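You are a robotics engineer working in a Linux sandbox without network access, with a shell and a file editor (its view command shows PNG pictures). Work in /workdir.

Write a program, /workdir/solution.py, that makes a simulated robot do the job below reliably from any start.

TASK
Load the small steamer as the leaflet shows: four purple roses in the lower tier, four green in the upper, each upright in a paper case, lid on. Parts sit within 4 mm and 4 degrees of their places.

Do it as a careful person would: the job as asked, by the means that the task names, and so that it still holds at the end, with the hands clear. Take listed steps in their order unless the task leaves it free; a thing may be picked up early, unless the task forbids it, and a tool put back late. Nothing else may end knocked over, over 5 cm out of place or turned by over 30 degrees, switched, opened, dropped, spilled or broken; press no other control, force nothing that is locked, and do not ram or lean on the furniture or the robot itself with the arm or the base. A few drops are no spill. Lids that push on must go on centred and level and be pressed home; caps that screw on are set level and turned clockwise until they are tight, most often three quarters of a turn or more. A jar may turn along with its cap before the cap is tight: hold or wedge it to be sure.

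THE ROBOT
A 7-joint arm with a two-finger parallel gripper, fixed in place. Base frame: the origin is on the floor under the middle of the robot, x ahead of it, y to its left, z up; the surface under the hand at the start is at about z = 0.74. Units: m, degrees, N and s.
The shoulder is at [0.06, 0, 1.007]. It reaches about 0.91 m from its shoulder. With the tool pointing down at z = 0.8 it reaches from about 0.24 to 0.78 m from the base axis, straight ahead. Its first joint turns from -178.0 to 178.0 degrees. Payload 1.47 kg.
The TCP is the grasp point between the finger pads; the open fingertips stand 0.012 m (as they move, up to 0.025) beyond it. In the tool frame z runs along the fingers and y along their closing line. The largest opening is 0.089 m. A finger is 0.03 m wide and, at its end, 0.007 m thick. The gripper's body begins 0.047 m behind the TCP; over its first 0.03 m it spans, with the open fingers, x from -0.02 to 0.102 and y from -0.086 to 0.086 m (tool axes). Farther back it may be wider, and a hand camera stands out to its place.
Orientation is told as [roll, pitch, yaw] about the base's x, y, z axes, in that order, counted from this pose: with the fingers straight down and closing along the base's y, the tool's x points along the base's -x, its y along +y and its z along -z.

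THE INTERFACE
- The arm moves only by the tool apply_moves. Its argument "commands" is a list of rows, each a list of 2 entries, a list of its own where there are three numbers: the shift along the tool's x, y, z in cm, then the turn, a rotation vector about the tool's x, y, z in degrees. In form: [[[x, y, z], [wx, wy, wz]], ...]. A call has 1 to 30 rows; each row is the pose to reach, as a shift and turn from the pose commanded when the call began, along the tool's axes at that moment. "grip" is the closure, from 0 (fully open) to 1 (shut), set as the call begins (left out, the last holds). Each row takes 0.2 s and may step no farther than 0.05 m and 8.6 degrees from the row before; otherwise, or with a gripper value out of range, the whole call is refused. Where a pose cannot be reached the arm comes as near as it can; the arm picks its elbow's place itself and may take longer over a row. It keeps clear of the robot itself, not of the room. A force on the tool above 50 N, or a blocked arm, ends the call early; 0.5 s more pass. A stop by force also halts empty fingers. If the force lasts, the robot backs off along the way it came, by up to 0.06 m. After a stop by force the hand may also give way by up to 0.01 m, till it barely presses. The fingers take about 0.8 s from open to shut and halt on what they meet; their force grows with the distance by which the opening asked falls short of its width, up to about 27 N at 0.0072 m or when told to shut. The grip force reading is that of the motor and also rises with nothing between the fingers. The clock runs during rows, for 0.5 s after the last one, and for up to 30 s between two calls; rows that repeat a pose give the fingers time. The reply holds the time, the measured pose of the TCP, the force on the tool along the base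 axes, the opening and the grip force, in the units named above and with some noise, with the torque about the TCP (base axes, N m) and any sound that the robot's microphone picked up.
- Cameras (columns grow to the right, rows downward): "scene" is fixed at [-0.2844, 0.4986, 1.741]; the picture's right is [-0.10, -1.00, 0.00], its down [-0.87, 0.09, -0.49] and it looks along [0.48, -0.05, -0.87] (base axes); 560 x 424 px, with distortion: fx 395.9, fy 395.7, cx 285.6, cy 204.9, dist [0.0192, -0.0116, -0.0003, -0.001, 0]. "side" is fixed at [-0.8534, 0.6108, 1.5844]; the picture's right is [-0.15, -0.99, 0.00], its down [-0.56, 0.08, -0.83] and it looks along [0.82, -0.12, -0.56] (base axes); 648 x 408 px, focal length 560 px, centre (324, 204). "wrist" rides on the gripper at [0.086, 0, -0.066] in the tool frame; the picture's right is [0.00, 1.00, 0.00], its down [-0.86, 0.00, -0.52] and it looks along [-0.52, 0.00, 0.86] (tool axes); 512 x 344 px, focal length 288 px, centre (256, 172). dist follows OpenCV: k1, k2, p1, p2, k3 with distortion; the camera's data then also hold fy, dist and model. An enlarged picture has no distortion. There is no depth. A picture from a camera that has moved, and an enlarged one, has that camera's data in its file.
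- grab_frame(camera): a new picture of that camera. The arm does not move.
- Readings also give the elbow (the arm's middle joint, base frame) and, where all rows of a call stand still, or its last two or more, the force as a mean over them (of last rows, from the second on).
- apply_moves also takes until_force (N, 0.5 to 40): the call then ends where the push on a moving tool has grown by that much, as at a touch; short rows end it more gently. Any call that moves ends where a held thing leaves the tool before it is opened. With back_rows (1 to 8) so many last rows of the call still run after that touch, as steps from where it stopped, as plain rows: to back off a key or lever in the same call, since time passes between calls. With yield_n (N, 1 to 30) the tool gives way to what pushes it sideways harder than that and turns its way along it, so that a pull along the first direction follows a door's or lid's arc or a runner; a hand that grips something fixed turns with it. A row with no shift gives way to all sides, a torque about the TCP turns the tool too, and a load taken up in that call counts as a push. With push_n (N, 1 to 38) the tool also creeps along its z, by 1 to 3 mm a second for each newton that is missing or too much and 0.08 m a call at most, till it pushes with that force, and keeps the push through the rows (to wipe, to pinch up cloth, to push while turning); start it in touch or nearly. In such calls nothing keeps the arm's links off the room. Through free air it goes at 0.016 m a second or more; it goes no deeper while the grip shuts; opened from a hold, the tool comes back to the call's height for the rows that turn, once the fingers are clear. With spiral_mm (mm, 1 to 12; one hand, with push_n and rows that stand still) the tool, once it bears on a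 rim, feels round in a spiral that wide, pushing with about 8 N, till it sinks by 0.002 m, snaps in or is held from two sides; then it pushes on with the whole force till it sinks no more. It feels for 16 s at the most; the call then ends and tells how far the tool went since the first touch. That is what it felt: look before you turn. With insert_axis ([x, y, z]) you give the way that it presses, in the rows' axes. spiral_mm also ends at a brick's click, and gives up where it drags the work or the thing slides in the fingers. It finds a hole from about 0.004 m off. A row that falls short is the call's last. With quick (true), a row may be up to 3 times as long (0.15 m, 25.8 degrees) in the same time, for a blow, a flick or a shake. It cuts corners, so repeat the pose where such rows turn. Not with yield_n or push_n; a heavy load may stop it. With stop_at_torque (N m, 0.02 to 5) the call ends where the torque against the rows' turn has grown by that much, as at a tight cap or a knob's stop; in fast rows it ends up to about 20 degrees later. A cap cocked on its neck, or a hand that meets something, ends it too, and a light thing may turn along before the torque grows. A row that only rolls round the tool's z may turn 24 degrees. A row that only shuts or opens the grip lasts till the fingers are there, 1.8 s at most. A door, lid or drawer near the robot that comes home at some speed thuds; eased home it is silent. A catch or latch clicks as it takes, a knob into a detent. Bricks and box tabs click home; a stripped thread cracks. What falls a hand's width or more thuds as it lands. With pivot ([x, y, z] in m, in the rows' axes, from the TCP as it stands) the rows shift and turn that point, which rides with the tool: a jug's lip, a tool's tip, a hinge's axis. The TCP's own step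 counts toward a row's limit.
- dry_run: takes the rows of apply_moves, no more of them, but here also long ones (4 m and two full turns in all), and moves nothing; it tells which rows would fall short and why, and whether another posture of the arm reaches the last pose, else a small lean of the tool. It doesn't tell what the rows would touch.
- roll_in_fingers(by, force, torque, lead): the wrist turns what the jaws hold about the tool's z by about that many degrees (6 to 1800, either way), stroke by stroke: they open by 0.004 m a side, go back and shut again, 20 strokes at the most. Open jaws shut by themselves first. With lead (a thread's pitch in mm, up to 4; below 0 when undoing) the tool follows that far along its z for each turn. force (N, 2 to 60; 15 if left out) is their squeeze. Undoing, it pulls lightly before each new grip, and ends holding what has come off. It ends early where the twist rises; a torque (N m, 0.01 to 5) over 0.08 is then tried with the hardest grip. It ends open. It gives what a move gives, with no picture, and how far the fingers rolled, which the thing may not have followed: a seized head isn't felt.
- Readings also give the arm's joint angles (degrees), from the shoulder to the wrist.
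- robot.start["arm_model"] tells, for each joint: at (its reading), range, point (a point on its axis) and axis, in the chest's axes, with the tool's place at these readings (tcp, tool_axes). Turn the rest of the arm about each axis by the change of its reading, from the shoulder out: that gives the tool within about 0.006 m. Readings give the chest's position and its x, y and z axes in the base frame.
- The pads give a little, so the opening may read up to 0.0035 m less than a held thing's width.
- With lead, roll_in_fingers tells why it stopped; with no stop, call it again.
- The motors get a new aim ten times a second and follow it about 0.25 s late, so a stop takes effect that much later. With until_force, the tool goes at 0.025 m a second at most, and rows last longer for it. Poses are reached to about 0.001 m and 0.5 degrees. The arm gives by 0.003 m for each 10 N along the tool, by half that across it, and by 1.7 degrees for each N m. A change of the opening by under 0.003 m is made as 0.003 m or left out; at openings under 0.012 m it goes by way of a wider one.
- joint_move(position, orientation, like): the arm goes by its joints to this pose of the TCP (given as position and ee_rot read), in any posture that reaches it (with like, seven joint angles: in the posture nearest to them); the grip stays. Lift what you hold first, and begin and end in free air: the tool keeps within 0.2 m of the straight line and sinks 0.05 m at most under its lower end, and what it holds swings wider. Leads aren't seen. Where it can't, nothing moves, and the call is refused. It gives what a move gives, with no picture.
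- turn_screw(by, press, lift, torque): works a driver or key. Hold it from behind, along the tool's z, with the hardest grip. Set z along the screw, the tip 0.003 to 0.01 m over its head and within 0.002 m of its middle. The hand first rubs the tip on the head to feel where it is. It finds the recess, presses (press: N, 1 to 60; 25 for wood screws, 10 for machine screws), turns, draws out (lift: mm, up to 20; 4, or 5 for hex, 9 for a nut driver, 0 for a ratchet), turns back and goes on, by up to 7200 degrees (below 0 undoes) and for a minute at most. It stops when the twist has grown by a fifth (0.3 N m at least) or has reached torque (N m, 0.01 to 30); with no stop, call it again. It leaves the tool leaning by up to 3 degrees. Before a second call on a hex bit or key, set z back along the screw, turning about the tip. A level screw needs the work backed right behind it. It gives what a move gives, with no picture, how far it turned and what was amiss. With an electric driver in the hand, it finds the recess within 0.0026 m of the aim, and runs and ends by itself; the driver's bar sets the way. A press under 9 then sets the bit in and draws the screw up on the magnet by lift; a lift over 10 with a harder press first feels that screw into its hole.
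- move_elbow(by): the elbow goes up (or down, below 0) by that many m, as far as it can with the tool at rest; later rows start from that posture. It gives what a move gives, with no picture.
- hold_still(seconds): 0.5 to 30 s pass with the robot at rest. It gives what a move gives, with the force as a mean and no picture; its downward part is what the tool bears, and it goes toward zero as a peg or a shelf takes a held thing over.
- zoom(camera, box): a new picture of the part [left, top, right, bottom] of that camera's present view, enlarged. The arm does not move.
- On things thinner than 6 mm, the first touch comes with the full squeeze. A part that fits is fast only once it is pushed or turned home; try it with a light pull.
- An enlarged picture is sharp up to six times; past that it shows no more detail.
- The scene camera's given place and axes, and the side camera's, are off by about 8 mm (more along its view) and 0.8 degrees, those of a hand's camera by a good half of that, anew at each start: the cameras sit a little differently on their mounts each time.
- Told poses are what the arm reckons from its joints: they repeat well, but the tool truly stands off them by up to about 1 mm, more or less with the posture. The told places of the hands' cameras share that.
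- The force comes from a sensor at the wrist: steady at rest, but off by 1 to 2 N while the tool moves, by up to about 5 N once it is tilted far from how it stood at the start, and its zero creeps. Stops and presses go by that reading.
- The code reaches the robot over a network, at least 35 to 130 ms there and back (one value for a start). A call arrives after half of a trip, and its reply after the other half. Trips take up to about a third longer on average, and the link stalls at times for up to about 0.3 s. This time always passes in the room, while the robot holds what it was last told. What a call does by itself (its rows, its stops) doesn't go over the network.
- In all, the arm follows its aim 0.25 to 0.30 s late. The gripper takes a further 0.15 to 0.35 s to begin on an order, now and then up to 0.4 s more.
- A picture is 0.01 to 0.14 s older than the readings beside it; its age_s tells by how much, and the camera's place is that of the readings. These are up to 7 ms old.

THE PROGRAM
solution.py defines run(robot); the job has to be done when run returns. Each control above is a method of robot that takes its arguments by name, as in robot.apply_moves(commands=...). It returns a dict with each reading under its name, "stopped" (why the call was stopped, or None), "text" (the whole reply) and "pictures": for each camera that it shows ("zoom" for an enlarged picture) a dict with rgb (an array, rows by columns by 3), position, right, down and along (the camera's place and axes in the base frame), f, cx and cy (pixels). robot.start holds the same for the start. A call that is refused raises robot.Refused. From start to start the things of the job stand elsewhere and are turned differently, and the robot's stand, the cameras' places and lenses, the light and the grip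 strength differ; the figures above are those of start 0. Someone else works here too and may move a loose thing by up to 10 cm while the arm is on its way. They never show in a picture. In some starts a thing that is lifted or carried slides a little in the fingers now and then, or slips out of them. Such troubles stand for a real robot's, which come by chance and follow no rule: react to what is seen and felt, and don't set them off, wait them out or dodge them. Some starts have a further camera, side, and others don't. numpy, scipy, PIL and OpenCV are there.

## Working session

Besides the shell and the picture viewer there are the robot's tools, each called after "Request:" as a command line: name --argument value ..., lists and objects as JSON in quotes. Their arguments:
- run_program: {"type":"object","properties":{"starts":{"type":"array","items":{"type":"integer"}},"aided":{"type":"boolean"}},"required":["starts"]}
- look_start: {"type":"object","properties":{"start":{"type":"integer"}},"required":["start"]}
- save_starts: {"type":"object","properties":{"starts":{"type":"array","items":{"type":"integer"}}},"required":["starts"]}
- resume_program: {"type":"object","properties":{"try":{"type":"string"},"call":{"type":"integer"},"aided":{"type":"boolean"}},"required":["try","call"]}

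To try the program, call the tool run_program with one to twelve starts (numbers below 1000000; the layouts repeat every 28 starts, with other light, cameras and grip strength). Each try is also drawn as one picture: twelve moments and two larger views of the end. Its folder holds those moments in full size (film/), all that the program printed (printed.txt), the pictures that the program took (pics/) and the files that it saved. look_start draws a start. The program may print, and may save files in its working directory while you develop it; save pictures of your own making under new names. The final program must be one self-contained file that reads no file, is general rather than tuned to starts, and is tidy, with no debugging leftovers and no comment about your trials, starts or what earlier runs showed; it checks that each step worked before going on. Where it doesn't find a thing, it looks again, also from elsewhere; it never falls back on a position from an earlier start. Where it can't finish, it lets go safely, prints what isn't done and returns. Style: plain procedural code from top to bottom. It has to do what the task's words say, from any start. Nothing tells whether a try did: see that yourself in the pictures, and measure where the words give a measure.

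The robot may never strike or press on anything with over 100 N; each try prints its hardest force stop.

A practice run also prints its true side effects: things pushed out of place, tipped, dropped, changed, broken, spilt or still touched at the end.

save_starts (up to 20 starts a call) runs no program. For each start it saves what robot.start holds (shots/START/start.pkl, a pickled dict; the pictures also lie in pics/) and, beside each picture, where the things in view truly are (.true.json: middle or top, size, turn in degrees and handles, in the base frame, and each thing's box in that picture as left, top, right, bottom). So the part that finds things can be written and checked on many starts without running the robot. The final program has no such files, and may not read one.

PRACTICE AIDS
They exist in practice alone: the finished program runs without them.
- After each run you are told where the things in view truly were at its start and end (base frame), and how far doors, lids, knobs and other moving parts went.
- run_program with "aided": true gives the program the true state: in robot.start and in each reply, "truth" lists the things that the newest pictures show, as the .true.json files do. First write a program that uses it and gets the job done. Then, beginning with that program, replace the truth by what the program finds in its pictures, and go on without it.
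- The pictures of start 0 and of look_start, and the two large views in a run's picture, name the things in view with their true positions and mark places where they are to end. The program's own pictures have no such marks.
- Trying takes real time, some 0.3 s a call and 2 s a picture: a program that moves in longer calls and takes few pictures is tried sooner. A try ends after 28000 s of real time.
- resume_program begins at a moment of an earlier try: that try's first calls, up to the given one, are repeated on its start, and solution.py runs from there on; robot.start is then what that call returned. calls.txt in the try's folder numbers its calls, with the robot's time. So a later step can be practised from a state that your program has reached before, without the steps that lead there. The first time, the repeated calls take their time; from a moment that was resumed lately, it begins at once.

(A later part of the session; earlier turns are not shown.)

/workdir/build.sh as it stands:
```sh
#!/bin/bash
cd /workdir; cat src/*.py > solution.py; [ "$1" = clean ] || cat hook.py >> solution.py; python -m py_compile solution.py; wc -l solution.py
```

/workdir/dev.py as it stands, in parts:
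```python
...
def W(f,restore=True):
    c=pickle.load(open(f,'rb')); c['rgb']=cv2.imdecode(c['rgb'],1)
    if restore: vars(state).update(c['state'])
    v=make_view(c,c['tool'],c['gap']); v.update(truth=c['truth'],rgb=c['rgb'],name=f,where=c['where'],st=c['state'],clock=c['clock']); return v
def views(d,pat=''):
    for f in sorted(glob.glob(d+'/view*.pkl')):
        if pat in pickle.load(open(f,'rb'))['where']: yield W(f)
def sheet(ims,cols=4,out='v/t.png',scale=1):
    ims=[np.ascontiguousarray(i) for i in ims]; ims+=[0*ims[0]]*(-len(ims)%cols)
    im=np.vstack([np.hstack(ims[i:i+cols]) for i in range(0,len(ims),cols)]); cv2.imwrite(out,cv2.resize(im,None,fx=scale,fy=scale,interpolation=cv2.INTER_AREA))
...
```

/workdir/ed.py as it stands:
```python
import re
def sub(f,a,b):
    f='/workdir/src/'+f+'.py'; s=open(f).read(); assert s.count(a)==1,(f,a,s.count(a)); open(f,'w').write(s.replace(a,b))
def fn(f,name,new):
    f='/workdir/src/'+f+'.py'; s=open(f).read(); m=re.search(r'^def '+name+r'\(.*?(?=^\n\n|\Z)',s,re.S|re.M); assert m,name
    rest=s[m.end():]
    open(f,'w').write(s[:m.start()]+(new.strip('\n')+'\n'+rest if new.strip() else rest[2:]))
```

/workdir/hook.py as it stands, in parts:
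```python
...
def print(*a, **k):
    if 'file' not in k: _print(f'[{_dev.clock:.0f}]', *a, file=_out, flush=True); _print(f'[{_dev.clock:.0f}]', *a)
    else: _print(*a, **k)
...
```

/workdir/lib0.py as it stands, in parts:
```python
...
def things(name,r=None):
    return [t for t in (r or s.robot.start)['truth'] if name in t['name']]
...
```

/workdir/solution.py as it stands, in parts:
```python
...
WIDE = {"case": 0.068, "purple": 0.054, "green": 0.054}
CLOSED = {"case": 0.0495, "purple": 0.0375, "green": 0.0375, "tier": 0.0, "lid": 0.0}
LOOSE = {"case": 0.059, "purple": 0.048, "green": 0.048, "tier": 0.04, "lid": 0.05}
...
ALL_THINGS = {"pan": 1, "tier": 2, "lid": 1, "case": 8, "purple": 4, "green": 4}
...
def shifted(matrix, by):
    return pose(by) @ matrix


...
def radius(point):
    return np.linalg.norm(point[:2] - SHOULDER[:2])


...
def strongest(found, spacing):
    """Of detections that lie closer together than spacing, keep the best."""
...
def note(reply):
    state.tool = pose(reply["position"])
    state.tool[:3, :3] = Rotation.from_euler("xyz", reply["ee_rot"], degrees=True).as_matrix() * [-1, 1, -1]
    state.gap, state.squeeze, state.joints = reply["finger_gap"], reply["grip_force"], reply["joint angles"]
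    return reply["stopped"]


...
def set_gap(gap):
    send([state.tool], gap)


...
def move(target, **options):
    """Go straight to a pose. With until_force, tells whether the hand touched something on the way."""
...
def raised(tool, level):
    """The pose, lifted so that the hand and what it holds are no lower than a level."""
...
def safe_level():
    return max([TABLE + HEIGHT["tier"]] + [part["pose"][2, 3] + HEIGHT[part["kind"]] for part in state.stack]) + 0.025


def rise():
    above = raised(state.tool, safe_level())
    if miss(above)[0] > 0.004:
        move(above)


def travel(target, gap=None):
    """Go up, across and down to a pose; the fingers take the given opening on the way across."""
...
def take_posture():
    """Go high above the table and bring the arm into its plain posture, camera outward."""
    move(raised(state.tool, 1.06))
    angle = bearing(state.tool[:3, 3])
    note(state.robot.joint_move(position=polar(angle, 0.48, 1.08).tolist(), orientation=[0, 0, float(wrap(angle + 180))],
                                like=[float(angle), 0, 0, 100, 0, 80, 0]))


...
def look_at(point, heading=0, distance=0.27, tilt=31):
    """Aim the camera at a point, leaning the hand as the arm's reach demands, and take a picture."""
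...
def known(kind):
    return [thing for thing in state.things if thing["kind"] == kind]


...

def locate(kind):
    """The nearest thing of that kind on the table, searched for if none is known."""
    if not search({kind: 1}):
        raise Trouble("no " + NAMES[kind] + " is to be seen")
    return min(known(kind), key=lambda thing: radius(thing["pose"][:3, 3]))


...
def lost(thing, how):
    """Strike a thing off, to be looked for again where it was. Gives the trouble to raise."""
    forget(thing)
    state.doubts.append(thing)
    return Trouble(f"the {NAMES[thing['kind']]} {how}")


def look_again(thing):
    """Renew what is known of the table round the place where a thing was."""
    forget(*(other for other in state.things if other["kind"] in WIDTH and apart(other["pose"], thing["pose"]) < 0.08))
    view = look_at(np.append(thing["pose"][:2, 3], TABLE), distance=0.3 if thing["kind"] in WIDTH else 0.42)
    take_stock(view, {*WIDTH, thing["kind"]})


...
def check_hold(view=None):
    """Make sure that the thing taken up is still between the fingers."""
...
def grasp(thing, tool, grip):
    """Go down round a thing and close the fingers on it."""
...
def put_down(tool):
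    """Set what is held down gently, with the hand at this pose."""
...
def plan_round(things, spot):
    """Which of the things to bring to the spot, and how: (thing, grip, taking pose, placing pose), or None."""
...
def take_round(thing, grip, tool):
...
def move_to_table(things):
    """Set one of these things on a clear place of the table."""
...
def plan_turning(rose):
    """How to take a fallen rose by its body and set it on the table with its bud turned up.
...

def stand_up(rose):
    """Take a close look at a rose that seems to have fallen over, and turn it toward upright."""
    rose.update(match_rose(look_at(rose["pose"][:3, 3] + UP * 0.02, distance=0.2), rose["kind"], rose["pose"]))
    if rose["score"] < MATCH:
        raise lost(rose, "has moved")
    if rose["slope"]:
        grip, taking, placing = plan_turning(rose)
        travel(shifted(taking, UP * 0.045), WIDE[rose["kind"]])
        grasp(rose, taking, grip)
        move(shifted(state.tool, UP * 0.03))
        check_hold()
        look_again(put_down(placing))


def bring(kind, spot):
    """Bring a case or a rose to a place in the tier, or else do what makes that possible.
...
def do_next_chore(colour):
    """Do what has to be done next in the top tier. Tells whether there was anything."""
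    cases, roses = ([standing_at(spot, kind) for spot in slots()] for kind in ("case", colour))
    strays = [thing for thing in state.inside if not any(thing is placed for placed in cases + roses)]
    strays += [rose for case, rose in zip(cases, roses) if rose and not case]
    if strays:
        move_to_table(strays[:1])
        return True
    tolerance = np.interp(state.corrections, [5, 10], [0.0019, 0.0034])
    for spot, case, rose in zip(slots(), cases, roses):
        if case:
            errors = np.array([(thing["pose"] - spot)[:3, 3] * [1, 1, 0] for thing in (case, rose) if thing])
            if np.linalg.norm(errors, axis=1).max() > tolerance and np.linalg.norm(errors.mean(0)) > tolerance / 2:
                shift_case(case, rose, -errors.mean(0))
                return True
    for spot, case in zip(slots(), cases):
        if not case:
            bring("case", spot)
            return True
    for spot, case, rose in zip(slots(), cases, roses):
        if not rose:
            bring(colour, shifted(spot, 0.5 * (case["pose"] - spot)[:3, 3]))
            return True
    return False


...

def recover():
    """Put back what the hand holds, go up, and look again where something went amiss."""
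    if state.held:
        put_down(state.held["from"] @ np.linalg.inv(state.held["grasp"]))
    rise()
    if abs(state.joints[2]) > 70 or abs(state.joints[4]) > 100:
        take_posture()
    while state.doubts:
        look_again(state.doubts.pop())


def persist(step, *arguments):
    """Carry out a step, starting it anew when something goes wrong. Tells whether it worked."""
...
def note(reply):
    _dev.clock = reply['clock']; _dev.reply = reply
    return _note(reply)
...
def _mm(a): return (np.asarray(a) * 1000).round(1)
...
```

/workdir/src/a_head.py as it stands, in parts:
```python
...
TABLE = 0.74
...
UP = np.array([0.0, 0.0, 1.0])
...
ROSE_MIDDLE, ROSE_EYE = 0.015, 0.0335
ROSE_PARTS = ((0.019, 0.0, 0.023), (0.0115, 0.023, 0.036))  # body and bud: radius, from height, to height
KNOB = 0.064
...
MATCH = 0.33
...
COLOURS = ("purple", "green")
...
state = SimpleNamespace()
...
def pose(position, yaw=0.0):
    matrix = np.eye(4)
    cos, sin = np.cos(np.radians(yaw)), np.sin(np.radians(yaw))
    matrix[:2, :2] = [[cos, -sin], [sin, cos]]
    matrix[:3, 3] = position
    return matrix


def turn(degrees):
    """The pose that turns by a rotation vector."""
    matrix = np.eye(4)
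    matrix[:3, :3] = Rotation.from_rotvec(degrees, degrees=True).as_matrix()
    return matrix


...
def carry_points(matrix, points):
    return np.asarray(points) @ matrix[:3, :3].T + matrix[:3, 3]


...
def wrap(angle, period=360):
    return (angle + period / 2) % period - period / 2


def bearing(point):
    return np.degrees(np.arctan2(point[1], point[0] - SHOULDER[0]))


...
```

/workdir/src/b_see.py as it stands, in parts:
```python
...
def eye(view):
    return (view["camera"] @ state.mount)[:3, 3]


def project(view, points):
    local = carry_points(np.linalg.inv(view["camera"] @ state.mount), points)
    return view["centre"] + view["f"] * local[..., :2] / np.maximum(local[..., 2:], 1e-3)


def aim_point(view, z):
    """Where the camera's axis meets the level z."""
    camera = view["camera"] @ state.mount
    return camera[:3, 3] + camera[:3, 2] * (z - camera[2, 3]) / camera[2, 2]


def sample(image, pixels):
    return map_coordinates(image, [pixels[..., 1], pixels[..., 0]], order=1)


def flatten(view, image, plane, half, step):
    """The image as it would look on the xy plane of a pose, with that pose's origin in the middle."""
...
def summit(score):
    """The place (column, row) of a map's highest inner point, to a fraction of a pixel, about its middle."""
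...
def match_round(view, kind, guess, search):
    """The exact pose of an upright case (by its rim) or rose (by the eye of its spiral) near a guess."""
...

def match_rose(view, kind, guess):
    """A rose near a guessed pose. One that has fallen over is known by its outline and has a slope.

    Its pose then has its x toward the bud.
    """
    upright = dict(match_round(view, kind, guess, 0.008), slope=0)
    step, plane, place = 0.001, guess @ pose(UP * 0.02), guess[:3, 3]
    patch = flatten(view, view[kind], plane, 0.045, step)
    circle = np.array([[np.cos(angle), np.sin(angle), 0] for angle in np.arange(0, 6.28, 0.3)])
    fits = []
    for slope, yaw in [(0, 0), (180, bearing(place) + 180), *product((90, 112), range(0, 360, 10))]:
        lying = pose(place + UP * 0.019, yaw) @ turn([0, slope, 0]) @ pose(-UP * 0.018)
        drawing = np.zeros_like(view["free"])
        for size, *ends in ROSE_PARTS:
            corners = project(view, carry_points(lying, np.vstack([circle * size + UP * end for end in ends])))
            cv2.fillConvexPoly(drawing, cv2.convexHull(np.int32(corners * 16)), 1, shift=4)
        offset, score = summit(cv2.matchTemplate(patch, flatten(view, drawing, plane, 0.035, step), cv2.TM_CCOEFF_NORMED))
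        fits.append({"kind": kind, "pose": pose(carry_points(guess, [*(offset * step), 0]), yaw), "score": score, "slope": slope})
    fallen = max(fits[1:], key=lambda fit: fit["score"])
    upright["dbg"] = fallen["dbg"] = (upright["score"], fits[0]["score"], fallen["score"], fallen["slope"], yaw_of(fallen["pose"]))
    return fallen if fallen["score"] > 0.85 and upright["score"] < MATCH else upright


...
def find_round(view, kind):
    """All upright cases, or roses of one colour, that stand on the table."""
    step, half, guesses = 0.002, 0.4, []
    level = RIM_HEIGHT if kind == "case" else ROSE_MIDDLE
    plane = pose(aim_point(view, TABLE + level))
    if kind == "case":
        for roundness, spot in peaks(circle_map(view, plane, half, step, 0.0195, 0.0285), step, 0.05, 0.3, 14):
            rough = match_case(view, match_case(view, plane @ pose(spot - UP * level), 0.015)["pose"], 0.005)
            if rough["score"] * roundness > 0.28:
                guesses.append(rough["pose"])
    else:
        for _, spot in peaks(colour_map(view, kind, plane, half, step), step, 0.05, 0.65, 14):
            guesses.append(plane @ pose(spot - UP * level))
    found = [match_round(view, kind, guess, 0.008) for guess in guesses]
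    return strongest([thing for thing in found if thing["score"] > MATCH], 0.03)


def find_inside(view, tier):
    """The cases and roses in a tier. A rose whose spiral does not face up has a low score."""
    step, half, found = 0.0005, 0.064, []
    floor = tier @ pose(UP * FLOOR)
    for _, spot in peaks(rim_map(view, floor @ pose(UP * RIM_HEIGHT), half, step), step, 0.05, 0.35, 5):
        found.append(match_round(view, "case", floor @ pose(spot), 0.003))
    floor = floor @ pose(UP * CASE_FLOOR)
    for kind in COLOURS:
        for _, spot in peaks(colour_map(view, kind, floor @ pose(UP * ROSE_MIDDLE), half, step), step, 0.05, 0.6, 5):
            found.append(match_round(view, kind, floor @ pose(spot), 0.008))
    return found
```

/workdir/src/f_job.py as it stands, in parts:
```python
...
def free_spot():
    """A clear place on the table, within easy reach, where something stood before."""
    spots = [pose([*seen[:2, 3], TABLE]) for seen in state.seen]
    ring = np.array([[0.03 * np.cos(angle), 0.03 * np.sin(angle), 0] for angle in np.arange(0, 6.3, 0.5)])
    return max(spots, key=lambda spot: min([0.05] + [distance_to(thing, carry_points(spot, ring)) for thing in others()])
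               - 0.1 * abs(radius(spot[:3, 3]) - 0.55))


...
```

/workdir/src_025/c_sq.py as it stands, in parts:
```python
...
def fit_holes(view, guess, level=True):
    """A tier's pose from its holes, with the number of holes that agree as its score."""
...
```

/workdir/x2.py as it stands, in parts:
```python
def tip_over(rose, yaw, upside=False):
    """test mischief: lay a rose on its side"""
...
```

Request:
run_program --starts '[3,39,29]' --aided true

```text
start 3: the program ran to its end; ended at 401 s after 193 calls; force stops 0; side effects: mini rose green broken; picture: runs/028_start3/film.png
truly, at the start (base frame, m): small steamer pan middle [0.733, 0.076, 0.77], turned -95.0 degrees; small steamer tier middle [0.728, 0.337, 0.776], turned -97.0 degrees; paper case middle [0.575, 0.231, 0.748], turned -22.0 degrees; purple dough rose middle [0.43, -0.108, 0.758], turned -103.0 degrees; paper case middle [0.453, 0.577, 0.748], turned 17.0 degrees; purple dough rose middle [0.565, -0.115, 0.758], turned -10.0 degrees; paper case middle [0.62, 0.647, 0.748], turned 85.0 degrees; purple dough rose middle [0.49, -0.453, 0.758], turned -96.0 degrees; paper case middle [0.579, 0.366, 0.748], turned 111.0 degrees; purple dough rose middle [0.443, -0.233, 0.758], turned 64.0 degrees; small steamer tier middle [0.715, -0.24, 0.776], turned -89.0 degrees; paper case middle [0.485, 0.209, 0.748], turned 85.0 degrees; green dough rose middle [0.546, -0.231, 0.758], turned -73.0 degrees; paper case middle [0.449, 0.302, 0.748], turned 57.0 degrees; green dough rose middle [0.515, -0.314, 0.758], turned 47.0 degrees; paper case middle [0.453, 0.395, 0.748], turned -70.0 degrees
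truly, at the end (base frame, m): small steamer pan middle [0.733, 0.076, 0.77], turned -95.0 degrees; small steamer tier middle [0.728, 0.337, 0.776], turned -97.0 degrees; paper case middle [0.575, 0.231, 0.748], turned -22.0 degrees; purple dough rose middle [0.434, -0.103, 0.76], turned -61.0 degrees; paper case middle [0.453, 0.577, 0.748], turned 17.0 degrees; purple dough rose middle [0.56, -0.17, 0.758], turned 167.0 degrees; paper case middle [0.62, 0.647, 0.748], turned 85.0 degrees; purple dough rose middle [0.481, -0.452, 0.76], turned 89.0 degrees; paper case middle [0.579, 0.366, 0.748], turned 111.0 degrees; purple dough rose middle [0.447, -0.221, 0.758], turned 61.0 degrees; small steamer tier middle [0.715, -0.24, 0.776], turned -89.0 degrees; paper case middle [0.485, 0.209, 0.748], turned 85.0 degrees; green dough rose middle [0.597, -0.307, 0.758], turned -66.0 degrees; paper case middle [0.449, 0.302, 0.748], turned 57.0 degrees; green dough rose middle [0.557, -0.315, 0.759], turned 114.0 degrees; paper case middle [0.453, 0.395, 0.748], turned -70.0 degrees
[133] the purple rose is not in the hand

start 39: the program ran to its end; ended at 397 s after 197 calls; force stops 0; side effects: none; picture: runs/028_start39/film.png
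truly, at the start (base frame, m): small steamer pan middle [0.496, 0.47, 0.77], turned 44.0 degrees; small steamer tier middle [0.265, 0.761, 0.776], turned -140.0 degrees; paper case middle [0.403, 0.672, 0.748], turned 157.0 degrees; purple dough rose middle [0.419, 0.242, 0.758], turned -75.0 degrees; paper case middle [0.329, 0.602, 0.748], turned 172.0 degrees; purple dough rose middle [0.525, 0.201, 0.758], turned 69.0 degrees; paper case middle [0.15, 0.575, 0.748], turned -15.0 degrees; purple dough rose middle [0.614, 0.021, 0.758], turned 58.0 degrees; paper case middle [0.016, 0.744, 0.748], turned 100.0 degrees; purple dough rose middle [0.748, 0.047, 0.758], turned -179.0 degrees; small steamer tier middle [0.668, 0.315, 0.776], turned -38.0 degrees; paper case middle [0.27, 0.524, 0.748], turned 36.0 degrees; green dough rose middle [0.379, 0.156, 0.758], turned -163.0 degrees; paper case middle [0.189, 0.43, 0.748], turned -14.0 degrees; green dough rose middle [0.458, 0.122, 0.758], turned 21.0 degrees; paper case middle [0.039, 0.639, 0.748], turned -31.0 degrees
truly, at the end (base frame, m): small steamer pan middle [0.496, 0.47, 0.77], turned 44.0 degrees; small steamer tier middle [0.265, 0.761, 0.776], turned -140.0 degrees; paper case middle [0.403, 0.672, 0.748], turned 157.0 degrees; purple dough rose middle [0.435, 0.249, 0.76], turned -86.0 degrees; paper case middle [0.329, 0.602, 0.748], turned 172.0 degrees; purple dough rose middle [0.523, 0.206, 0.76], turned -142.0 degrees; paper case middle [0.15, 0.575, 0.748], turned -15.0 degrees; purple dough rose middle [0.614, 0.011, 0.76], turned 156.0 degrees; paper case middle [0.016, 0.744, 0.748], turned 100.0 degrees; purple dough rose middle [0.748, 0.047, 0.758], turned -179.0 degrees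; small steamer tier middle [0.669, 0.315, 0.776], turned -38.0 degrees; paper case middle [0.27, 0.524, 0.748], turned 36.0 degrees; green dough rose middle [0.388, 0.162, 0.76], turned 117.0 degrees; paper case middle [0.189, 0.43, 0.748], turned -14.0 degrees; green dough rose middle [0.46, 0.115, 0.76], turned 5.0 degrees; paper case middle [0.039, 0.639, 0.748], turned -31.0 degrees

start 29: the program ran to its end; ended at 367 s after 174 calls; force stops 0; side effects: mini rose green is still touched; picture: runs/028_start29/film.png
truly, at the start (base frame, m): small steamer pan middle [0.671, -0.03, 0.77], turned -84.0 degrees; small steamer tier middle [0.661, 0.239, 0.776], turned -89.0 degrees; paper case middle [0.5, 0.118, 0.748], turned -88.0 degrees; purple dough rose middle [0.603, -0.207, 0.758], turned 121.0 degrees; paper case middle [0.513, 0.2, 0.748], turned -79.0 degrees; purple dough rose middle [0.714, -0.202, 0.758], turned 116.0 degrees; paper case middle [0.487, 0.295, 0.748], turned -79.0 degrees; purple dough rose middle [0.552, -0.397, 0.758], turned -66.0 degrees; paper case middle [0.496, 0.526, 0.748], turned -140.0 degrees; purple dough rose middle [0.491, -0.186, 0.758], turned -10.0 degrees; small steamer tier middle [0.737, -0.447, 0.776], turned 85.0 degrees; paper case middle [0.39, 0.147, 0.748], turned -102.0 degrees; green dough rose middle [0.453, -0.275, 0.758], turned -142.0 degrees; paper case middle [0.683, 0.416, 0.748], turned -46.0 degrees; green dough rose middle [0.368, -0.224, 0.758], turned -134.0 degrees; paper case middle [0.398, 0.24, 0.748], turned -66.0 degrees
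truly, at the end (base frame, m): small steamer pan middle [0.671, -0.03, 0.77], turned -84.0 degrees; small steamer tier middle [0.661, 0.239, 0.776], turned -89.0 degrees; paper case middle [0.5, 0.118, 0.748], turned -88.0 degrees; purple dough rose middle [0.604, -0.212, 0.76], turned 5.0 degrees; paper case middle [0.513, 0.2, 0.748], turned -79.0 degrees; purple dough rose middle [0.714, -0.202, 0.758], turned 116.0 degrees; paper case middle [0.487, 0.295, 0.748], turned -79.0 degrees; purple dough rose middle [0.552, -0.389, 0.76], turned -1.0 degrees; paper case middle [0.496, 0.526, 0.748], turned -140.0 degrees; purple dough rose middle [0.478, -0.195, 0.76], turned -40.0 degrees; small steamer tier middle [0.737, -0.447, 0.776], turned 85.0 degrees; paper case middle [0.39, 0.147, 0.748], turned -102.0 degrees; green dough rose middle [0.451, -0.294, 0.76], turned 145.0 degrees; paper case middle [0.683, 0.416, 0.748], turned -46.0 degrees; green dough rose middle [0.375, -0.231, 0.76], turned -158.0 degrees; paper case middle [0.398, 0.24, 0.748], turned -66.0 degrees
[342] the arm does not get to its goal
[367] the arm does not get to its goal
```

```bash
cd /workdir; cat > t9.py <<'E'
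from dev import *
ims=[]
for d in sorted(glob.glob('runs/028*')):
    for f in sorted(glob.glob(d+'/view*.pkl')):
        if pickle.load(open(f,'rb'))['where']!='look_at': continue
        v=W(f); A=aim_point(v,TABLE+0.02)
        if np.linalg.norm(eye(v)-A)>0.27: continue
        t=min([t for t in v['truth'] if 'rose' in t['name']],key=lambda t:np.linalg.norm(t['centre']-A)); k=t['name'].split()[0]
        P=pose([*t['centre'][:2],TABLE]); r=match_rose(v,k,P); pl=P@pose(UP*0.02)
        im=np.dstack([flatten(v,v['rgb'][:,:,c].astype(np.float32),pl,0.04,0.0005) for c in (2,1,0)]).astype(np.uint8)
        m=(np.dstack([flatten(v,v[k],pl,0.04,0.0005)]*3)*255).astype(np.uint8); g=r['dbg']
        a=np.radians(g[4]); c=80+(r['pose']-P)[:2,3]*2000; cv2.arrowedLine(m,tuple(c.astype(int).tolist()),tuple((c+40*np.array([np.cos(a),np.sin(a)])).astype(int).tolist()),(0,0,255),1)
        cv2.putText(im,f"T{t['tilt']} s{g[0]:.2f}",(2,12),0,0.45,(0,0,255),1); cv2.putText(m,f"{g[1]:.2f} {g[2]:.2f} {g[3]}",(2,12),0,0.45,(0,255,255),1)
        ims.append(np.hstack([im,m]))
sheet(ims,4)
E
python t9.py; grep -B3 "does not get" runs/028_start29/log.txt | cut -c1-200 | head -5
```

```text
[340] tip_over/put_down/travel/move 6 p [-32.  28.] [599. 878.] err [-1.2  4.4 -2.4] 19.3 gap 0.038 0.9 F [0.1, 0.1, -0.1] q [-175  -75   94   58   60  107  -52]  
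[340] tip_over/put_down/travel/move 5 p [-31.  30.] [598. 878.] err [-0.7  6.2 -2. ] 16.9 gap 0.038 1.7 F [0.0, 0.0, -0.1] q [-175  -76   94   57   59  107  -54]  
[342] tip_over/put_down/travel/move 5 p [-31.  31.] [597. 878.] err [-0.9  7.1 -2.3] 14.8 gap 0.038 1.2 F [0.1, 0.1, -0.2] q [-176  -76   94   55   58  108  -55]  
[342] the arm does not get to its goal
--
```

View /workdir/v/t.png

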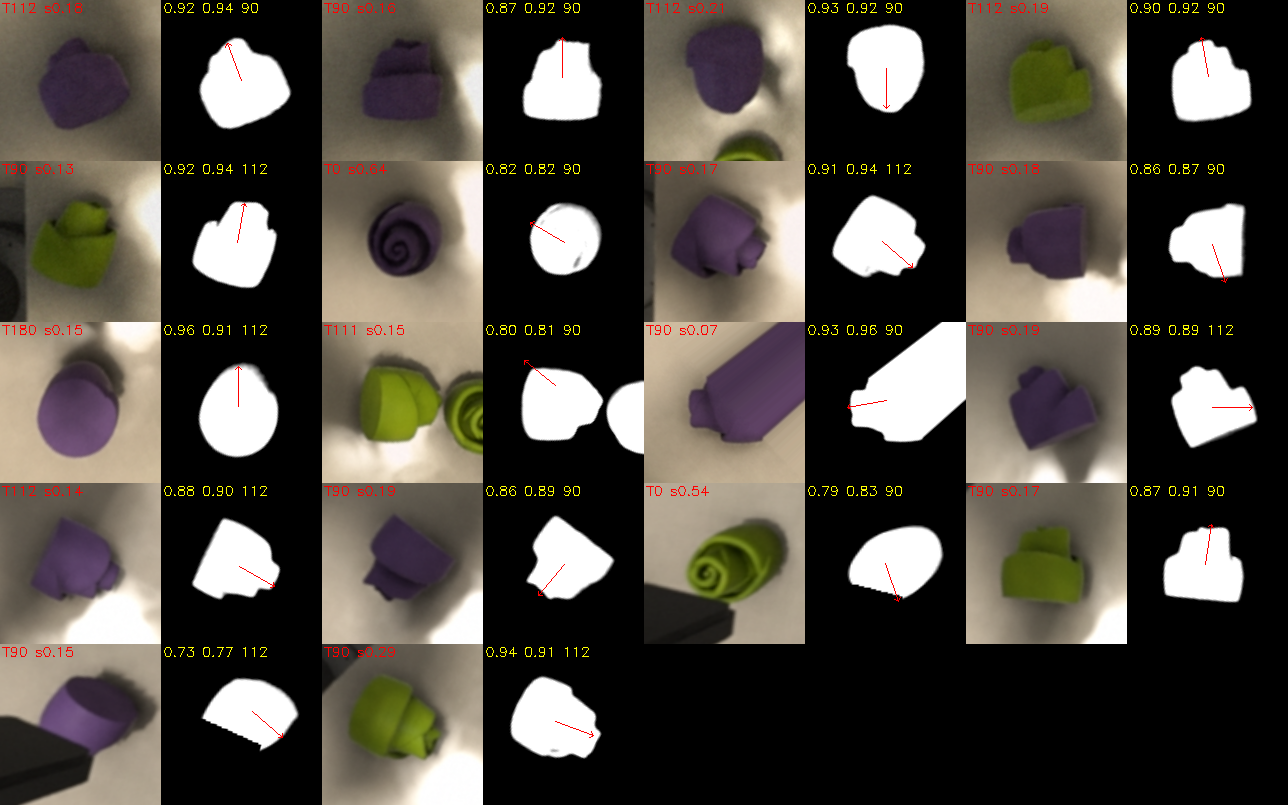

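```bash
cd /workdir; cat > t8.py <<'E'
from dev import *
import dev
print([j['range'] for j in pickle.load(open('shots/3/start.pkl','rb'))['arm_model']['joints']] if 1 else '')
S=[];i=-1
LAB={0:-100,1:-90,2:90,3:-100,4:-75,6:15,7:180,8:None,11:-120,12:25,13:135,15:-85,17:35}
for d in sorted(glob.glob('runs/028*')):
    for f in sorted(glob.glob(d+'/view*.pkl')):
        if pickle.load(open(f,'rb'))['where']!='look_at': continue
        v=W(f); A=aim_point(v,TABLE+0.02)
        if np.linalg.norm(eye(v)-A)>0.27: continue
        i+=1
        t=min([t for t in v['truth'] if 'rose' in t['name']],key=lambda t:np.linalg.norm(t['centre']-A)); k=t['name'].split()[0]
        if i in LAB: match_round(v,k,pose(A),0.003); S.append((v,k,pose([*t['centre'][:2],TABLE]),LAB[i],t['tilt'],state.mount))
def ev(p,show=False):
    dev.ROSE_PARTS=((p[0],0.0,p[3]),(p[1],p[3],p[4]),(p[2],p[4],p[5])); out=[]
    for v,k,P,lab,tilt,m in S:
        state.mount=m; r=match_rose(v,k,P); g=r['dbg']; out.append((g[2],g[1],g[3],tilt,wrap(g[4]-(lab or 0)),*(r['pose']-P)[:2,3]*1000))
    out=np.array(out)
    if show: print(out)
    return out[:,0].mean()
p=np.array([0.0175,0.014,0.009,0.02,0.028,0.036]); best=ev(p)
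for st in (0.002,0.001):
    for j in range(6):
        for s in (st,-st):
            while True:
                q=p.copy(); q[j]+=s; e=ev(q)
                if e<=best: break
                p,best=q,e
print(p*1000,best); ev(p,True)
E
time python t8.py
```

```text
Traceback (most recent call last):
  File "/workdir/t8.py", line 3, in <module>
    print([j['range'] for j in pickle.load(open('shots/3/start.pkl','rb'))['arm_model']['joints']] if 1 else '')
                               ~~~~~~~~~~~~~~~~~~~~~~~~~~~~~~~~~~~~~~~~~~~~~~~~~~~~~~~~^^^^^^^^^^
KeyError: 'joints'

real	0m0.395s
user	0m0.548s
sys	0m0.040s
```

```bash
cd /workdir; sed -i "3s/.*/import re; print(re.findall(r\"'range': (\\\\[.*?\\\\])\",str(pickle.load(open('shots\/3\/start.pkl','rb'))['arm_model'])))/" t8.py; time python t8.py
```

```text
['[[-175.0, 175.0]']
[17.5 12.   7.  19.  29.  34. ] 0.9587485606853778
[[  0.96   0.9  112.   112.   -20.    -0.61  -1.59]
 [  0.96   0.87 112.    90.     0.     0.39  -1.67]
 [  0.97   0.89 112.   112.     0.     1.08  -2.48]
 [  0.96   0.9  112.   112.   -10.     0.1   -2.29]
 [  0.97   0.9   90.    90.     5.    -0.68  -2.65]
 [  0.96   0.89  90.    90.    15.     1.12   1.31]
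 [  0.95   0.89  90.    90.     0.    -1.42  -0.19]
 [  0.96   0.93 180.   180.   161.22   0.89  -0.32]
 [  0.94   0.91  90.    90.     0.    -0.19  -0.83]
 [  0.95   0.9  112.   112.    -5.     0.85   1.14]
 [  0.96   0.9   90.    90.    -5.    -0.5    1.21]
 [  0.95   0.9   90.    90.    -5.    -1.4   -0.95]
 [  0.96   0.9   90.    90.    -5.    -0.04   0.95]]
real	0m23.463s
user	0m23.560s
sys	0m0.092s
```

```bash
cd /workdir; python - <<'E'
import pickle
print(pickle.load(open('shots/3/start.pkl','rb'))['arm_model']['range'])
from ed import *
sub('a_head','ROSE_PARTS = ((0.019, 0.0, 0.023), (0.0115, 0.023, 0.036))  # body and bud: radius, from height, to height','ROSE_PARTS = ((0.0175, 0.0, 0.019), (0.012, 0.019, 0.029), (0.007, 0.029, 0.034))  # radius, bottom, top')
fn('b_see','match_rose','''
def match_rose(view, kind, guess):
    """A rose near a guessed pose. One that has fallen over has a slope, and its x toward the bud."""
    upright = match_round(view, kind, guess, 0.008)
    if upright["score"] > MATCH:
        return upright
    step, plane, place = 0.001, guess @ pose(UP * 0.02), guess[:3, 3]
    patch = flatten(view, view[kind], plane, 0.04, step)
    fits = []
    for slope, yaw in [(180, bearing(place) + 180), *product((90, 112), range(0, 360, 10))]:
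        lying = pose(place + UP * 0.019, yaw) @ turn([0, slope, 0]) @ pose(-UP * 0.018)
        drawing = np.zeros_like(view["free"])
        for size, *ends in ROSE_PARTS:
            corners = project(view, carry_points(lying, np.vstack([CIRCLE * size + UP * end for end in ends])))
            cv2.fillConvexPoly(drawing, cv2.convexHull(np.int32(corners * 16)), 1, shift=4)
        offset, score = summit(cv2.matchTemplate(patch, flatten(view, drawing, plane, 0.028, step), cv2.TM_CCOEFF_NORMED))
        fits.append({"kind": kind, "pose": pose(carry_points(guess, [*(offset * step), 0]), yaw), "score": score, "slope": slope})
    fallen = max(fits, key=lambda fit: fit["score"])
    return fallen if fallen["score"] > 0.8 else upright
''')
sub('a_head','FLIP = ','CIRCLE = np.array([[np.cos(angle), np.sin(angle), 0] for angle in np.radians(np.arange(0, 360, 20))])\nFLIP = ')
sub('b_see','''    found = [match_round(view, kind, guess, 0.008) for guess in guesses]
''','''    found = [match_round(view, kind, guess, 0.008) if kind == "case" else match_rose(view, kind, guess) for guess in guesses]
''')
sub('b_see','found.append(match_round(view, kind, floor @ pose(spot), 0.008))','found.append(match_rose(view, kind, floor @ pose(spot)))')
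sub('b_see','"""The cases and roses in a tier. A rose whose spiral does not face up has a low score."""','"""The cases and roses in a tier."""')
sub('b_see','"""All upright cases, or roses of one colour, that stand on the table."""','"""All cases, or roses of one colour, on the table."""')
sub('f_job','''    ring = np.array([[0.03 * np.cos(angle), 0.03 * np.sin(angle), 0] for angle in np.arange(0, 6.3, 0.5)])
''','')
sub('f_job','carry_points(spot, ring)','carry_points(spot, 0.03 * CIRCLE)')
E
cat > t9.py <<'E'
from dev import *
from collections import Counter
C=Counter(); sc=[]
for d in sorted(glob.glob('runs/027*'))+sorted(glob.glob('runs/025*')):
    for v in views(d,'search'):
        if not hasattr(state,'white') or np.allclose(state.mount,np.eye(4)): continue
        for k in COLOURS:
            for t in find_round(v,k):
                tr=[x for x in v['truth'] if k in x['name'] and np.linalg.norm(x['centre'][:2]-t['pose'][:2,3])<0.03]
                C[('slope' in t,bool(tr),k)]+=1
                if 'slope' in t: sc.append((t['score'],np.linalg.norm(eye(v)-t['pose'][:3,3]),sample(v['free'],project(v,carry_points(t['pose'],CIRCLE*0.025+UP*0.02))).mean()))
    for v in views(d,'inspect'):
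        for t in find_inside(v,fit_holes(v,state.stack[-1]['pose'])['pose']):
            if t['kind']!='case': C['in','slope' in t,t['score']>MATCH]+=1
print(C); print(np.array(sc).T)
E
time python t9.py
```

```text
[[-175.0, 175.0], [-116.0, 118.0], [-175.0, 175.0], [-3.0, 181.0], [-175.0, 175.0], [-95.0, 178.0], [-175.0, 175.0]]
Counter({('in', False, np.True_): 608, (False, True, 'purple'): 267, (False, False, 'green'): 131, (False, True, 'green'): 115, (True, True, 'purple'): 11, (True, False, 'green'): 3, (True, True, 'green'): 1})
[[0.92 0.98 0.9  0.94 0.97 0.96 0.97 0.95 0.94 0.98 0.98 0.8  0.95 0.96 0.98]
 [0.6  0.58 0.58 0.59 0.59 0.59 0.71 0.56 0.56 0.56 0.61 0.47 0.56 0.6  0.57]
 [1.   0.67 0.56 0.56 0.72 0.56 0.72 0.5  0.5  0.67 0.56 0.78 0.94 0.5  0.56]]
real	0m38.663s
user	0m39.749s
sys	0m2.380s
```

```bash
cd /workdir; python - <<'E'
from ed import *
sub('b_see','''    fallen = max(fits, key=lambda fit: fit["score"])
    return fallen if fallen["score"] > 0.8 else upright
''','''    return max(fits, key=lambda fit: fit["score"])
''')
sub('b_see','''    found = [match_round(view, kind, guess, 0.008) if kind == "case" else match_rose(view, kind, guess) for guess in guesses]
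    return strongest([thing for thing in found if thing["score"] > MATCH], 0.03)
''','''    found = [match_rose(view, kind, guess) if kind in COLOURS and np.linalg.norm(eye(view) - guess[:3, 3]) < 0.45
             else match_round(view, kind, guess, 0.008) for guess in guesses]
    return strongest([thing for thing in found if thing["score"] > (0.85 if "slope" in thing else MATCH)], 0.03)
''')
fn('f_job','stand_up','''
def stand_up(rose):
    """Take a close look at a rose that seems to have fallen over, and turn it toward upright."""
    rose.pop("slope")
    rose.update(match_rose(look_at(rose["pose"][:3, 3] + UP * 0.02, distance=0.2), rose["kind"], rose["pose"]))
    if rose["score"] < MATCH:
        raise lost(rose, "has moved")
    if "slope" in rose:
        grip, taking, placing = plan_turning(rose)
        travel(shifted(taking, UP * 0.045), WIDE[rose["kind"]])
        grasp(rose, taking, grip)
        move(shifted(state.tool, UP * 0.03))
        check_hold()
        look_again(put_down(placing))
''')
sub('f_job','''    locate(kind)
    filled =''','''    locate(kind)
    for rose in known(kind):
        if "slope" in rose:
            return stand_up(rose)
    filled =''')
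sub('f_job','''    if strays:
        move_to_table(strays[:1])
        return True
''','''    for rose in state.inside:
        if "slope" in rose:
            stand_up(rose)
            return True
    if strays:
        move_to_table(strays[:1])
        return True
''')
fn('f_job','recover','''
def recover():
    """Go up, unwind the arm, put back what the hand holds, and look again where something went amiss."""
    if abs(state.joints[2]) > 70 or abs(state.joints[4]) > 100:
        take_posture()
    if state.held:
        put_down(state.held["from"] @ np.linalg.inv(state.held["grasp"]))
    rise()
    while state.doubts:
        look_again(state.doubts.pop())
''')
E
python - <<'E'
s=open('/workdir/x2.py').read().split('def run')[0]
s+='''
_set_round = set_round
def set_round(tool):
    k = "case" if state.held["kind"] == "case" else "rose"; _dev.count[k] += 1
    if (k, _dev.count[k]) in _dev.todo:
        d = np.array([*_dev.rng.uniform(-0.03, 0.03, 2), 0]); print("MISCHIEF drop", k, _mm(d))
        travel(raised(shifted(tool, d), safe_level())); set_gap(LOOSE[state.held["kind"]] + 0.004); set_gap(CLOSED[state.held["kind"]]); check_hold()
    _set_round(tool)
def run(robot):
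    vars(state).update(robot=robot, mount=np.eye(4), held=None, things=[], stack=[], inside=[], seen=[], shades=[], doubts=[], tried=[])
    note(robot.start); _dev.rng = rng = np.random.default_rng(int(np.asarray(robot.start["pictures"]["wrist"]["rgb"]).sum())); _dev.count = dict(case=0, rose=0); _dev.todo = []
    take_posture(); persist(calibrate); persist(search, ALL_THINGS); persist(stack_lower_tier)
    mode = MODE(rng); print("MODE", mode)
    if mode == "A": _dev.todo = [("case", 2), ("case", 4)]
    if mode == "B": _dev.todo = [("rose", 1), ("rose", 4)]
    if mode == "D":
        roses = sorted(known("purple"), key=lambda t: radius(t["pose"][:3, 3]))
        for rose in roses[:2]:
            try:
                if tip_over(rose, rng.integers(50)): look_again(state.things[-1])
            except Trouble as e: print("mischief failed", e); state.held = None; take_posture()
        case = min(known("case"), key=lambda t: radius(t["pose"][:3, 3])); spot = case["pose"] @ pose(UP * 0.0031)
        plan = plan_round(roses[2:3], spot); take_round(*plan[:3]); put_down(plan[3]); look_again(state.things[-1])
    print("RESULT", persist(fill, "purple")); persist(inspect); take_posture()
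MODE = lambda rng: "ABD"[rng.integers(3)]
'''
open('/workdir/x3.py','w').write(s)
E
./build.sh; cat x3.py >> solution.py
```

```text
1405 solution.py
```

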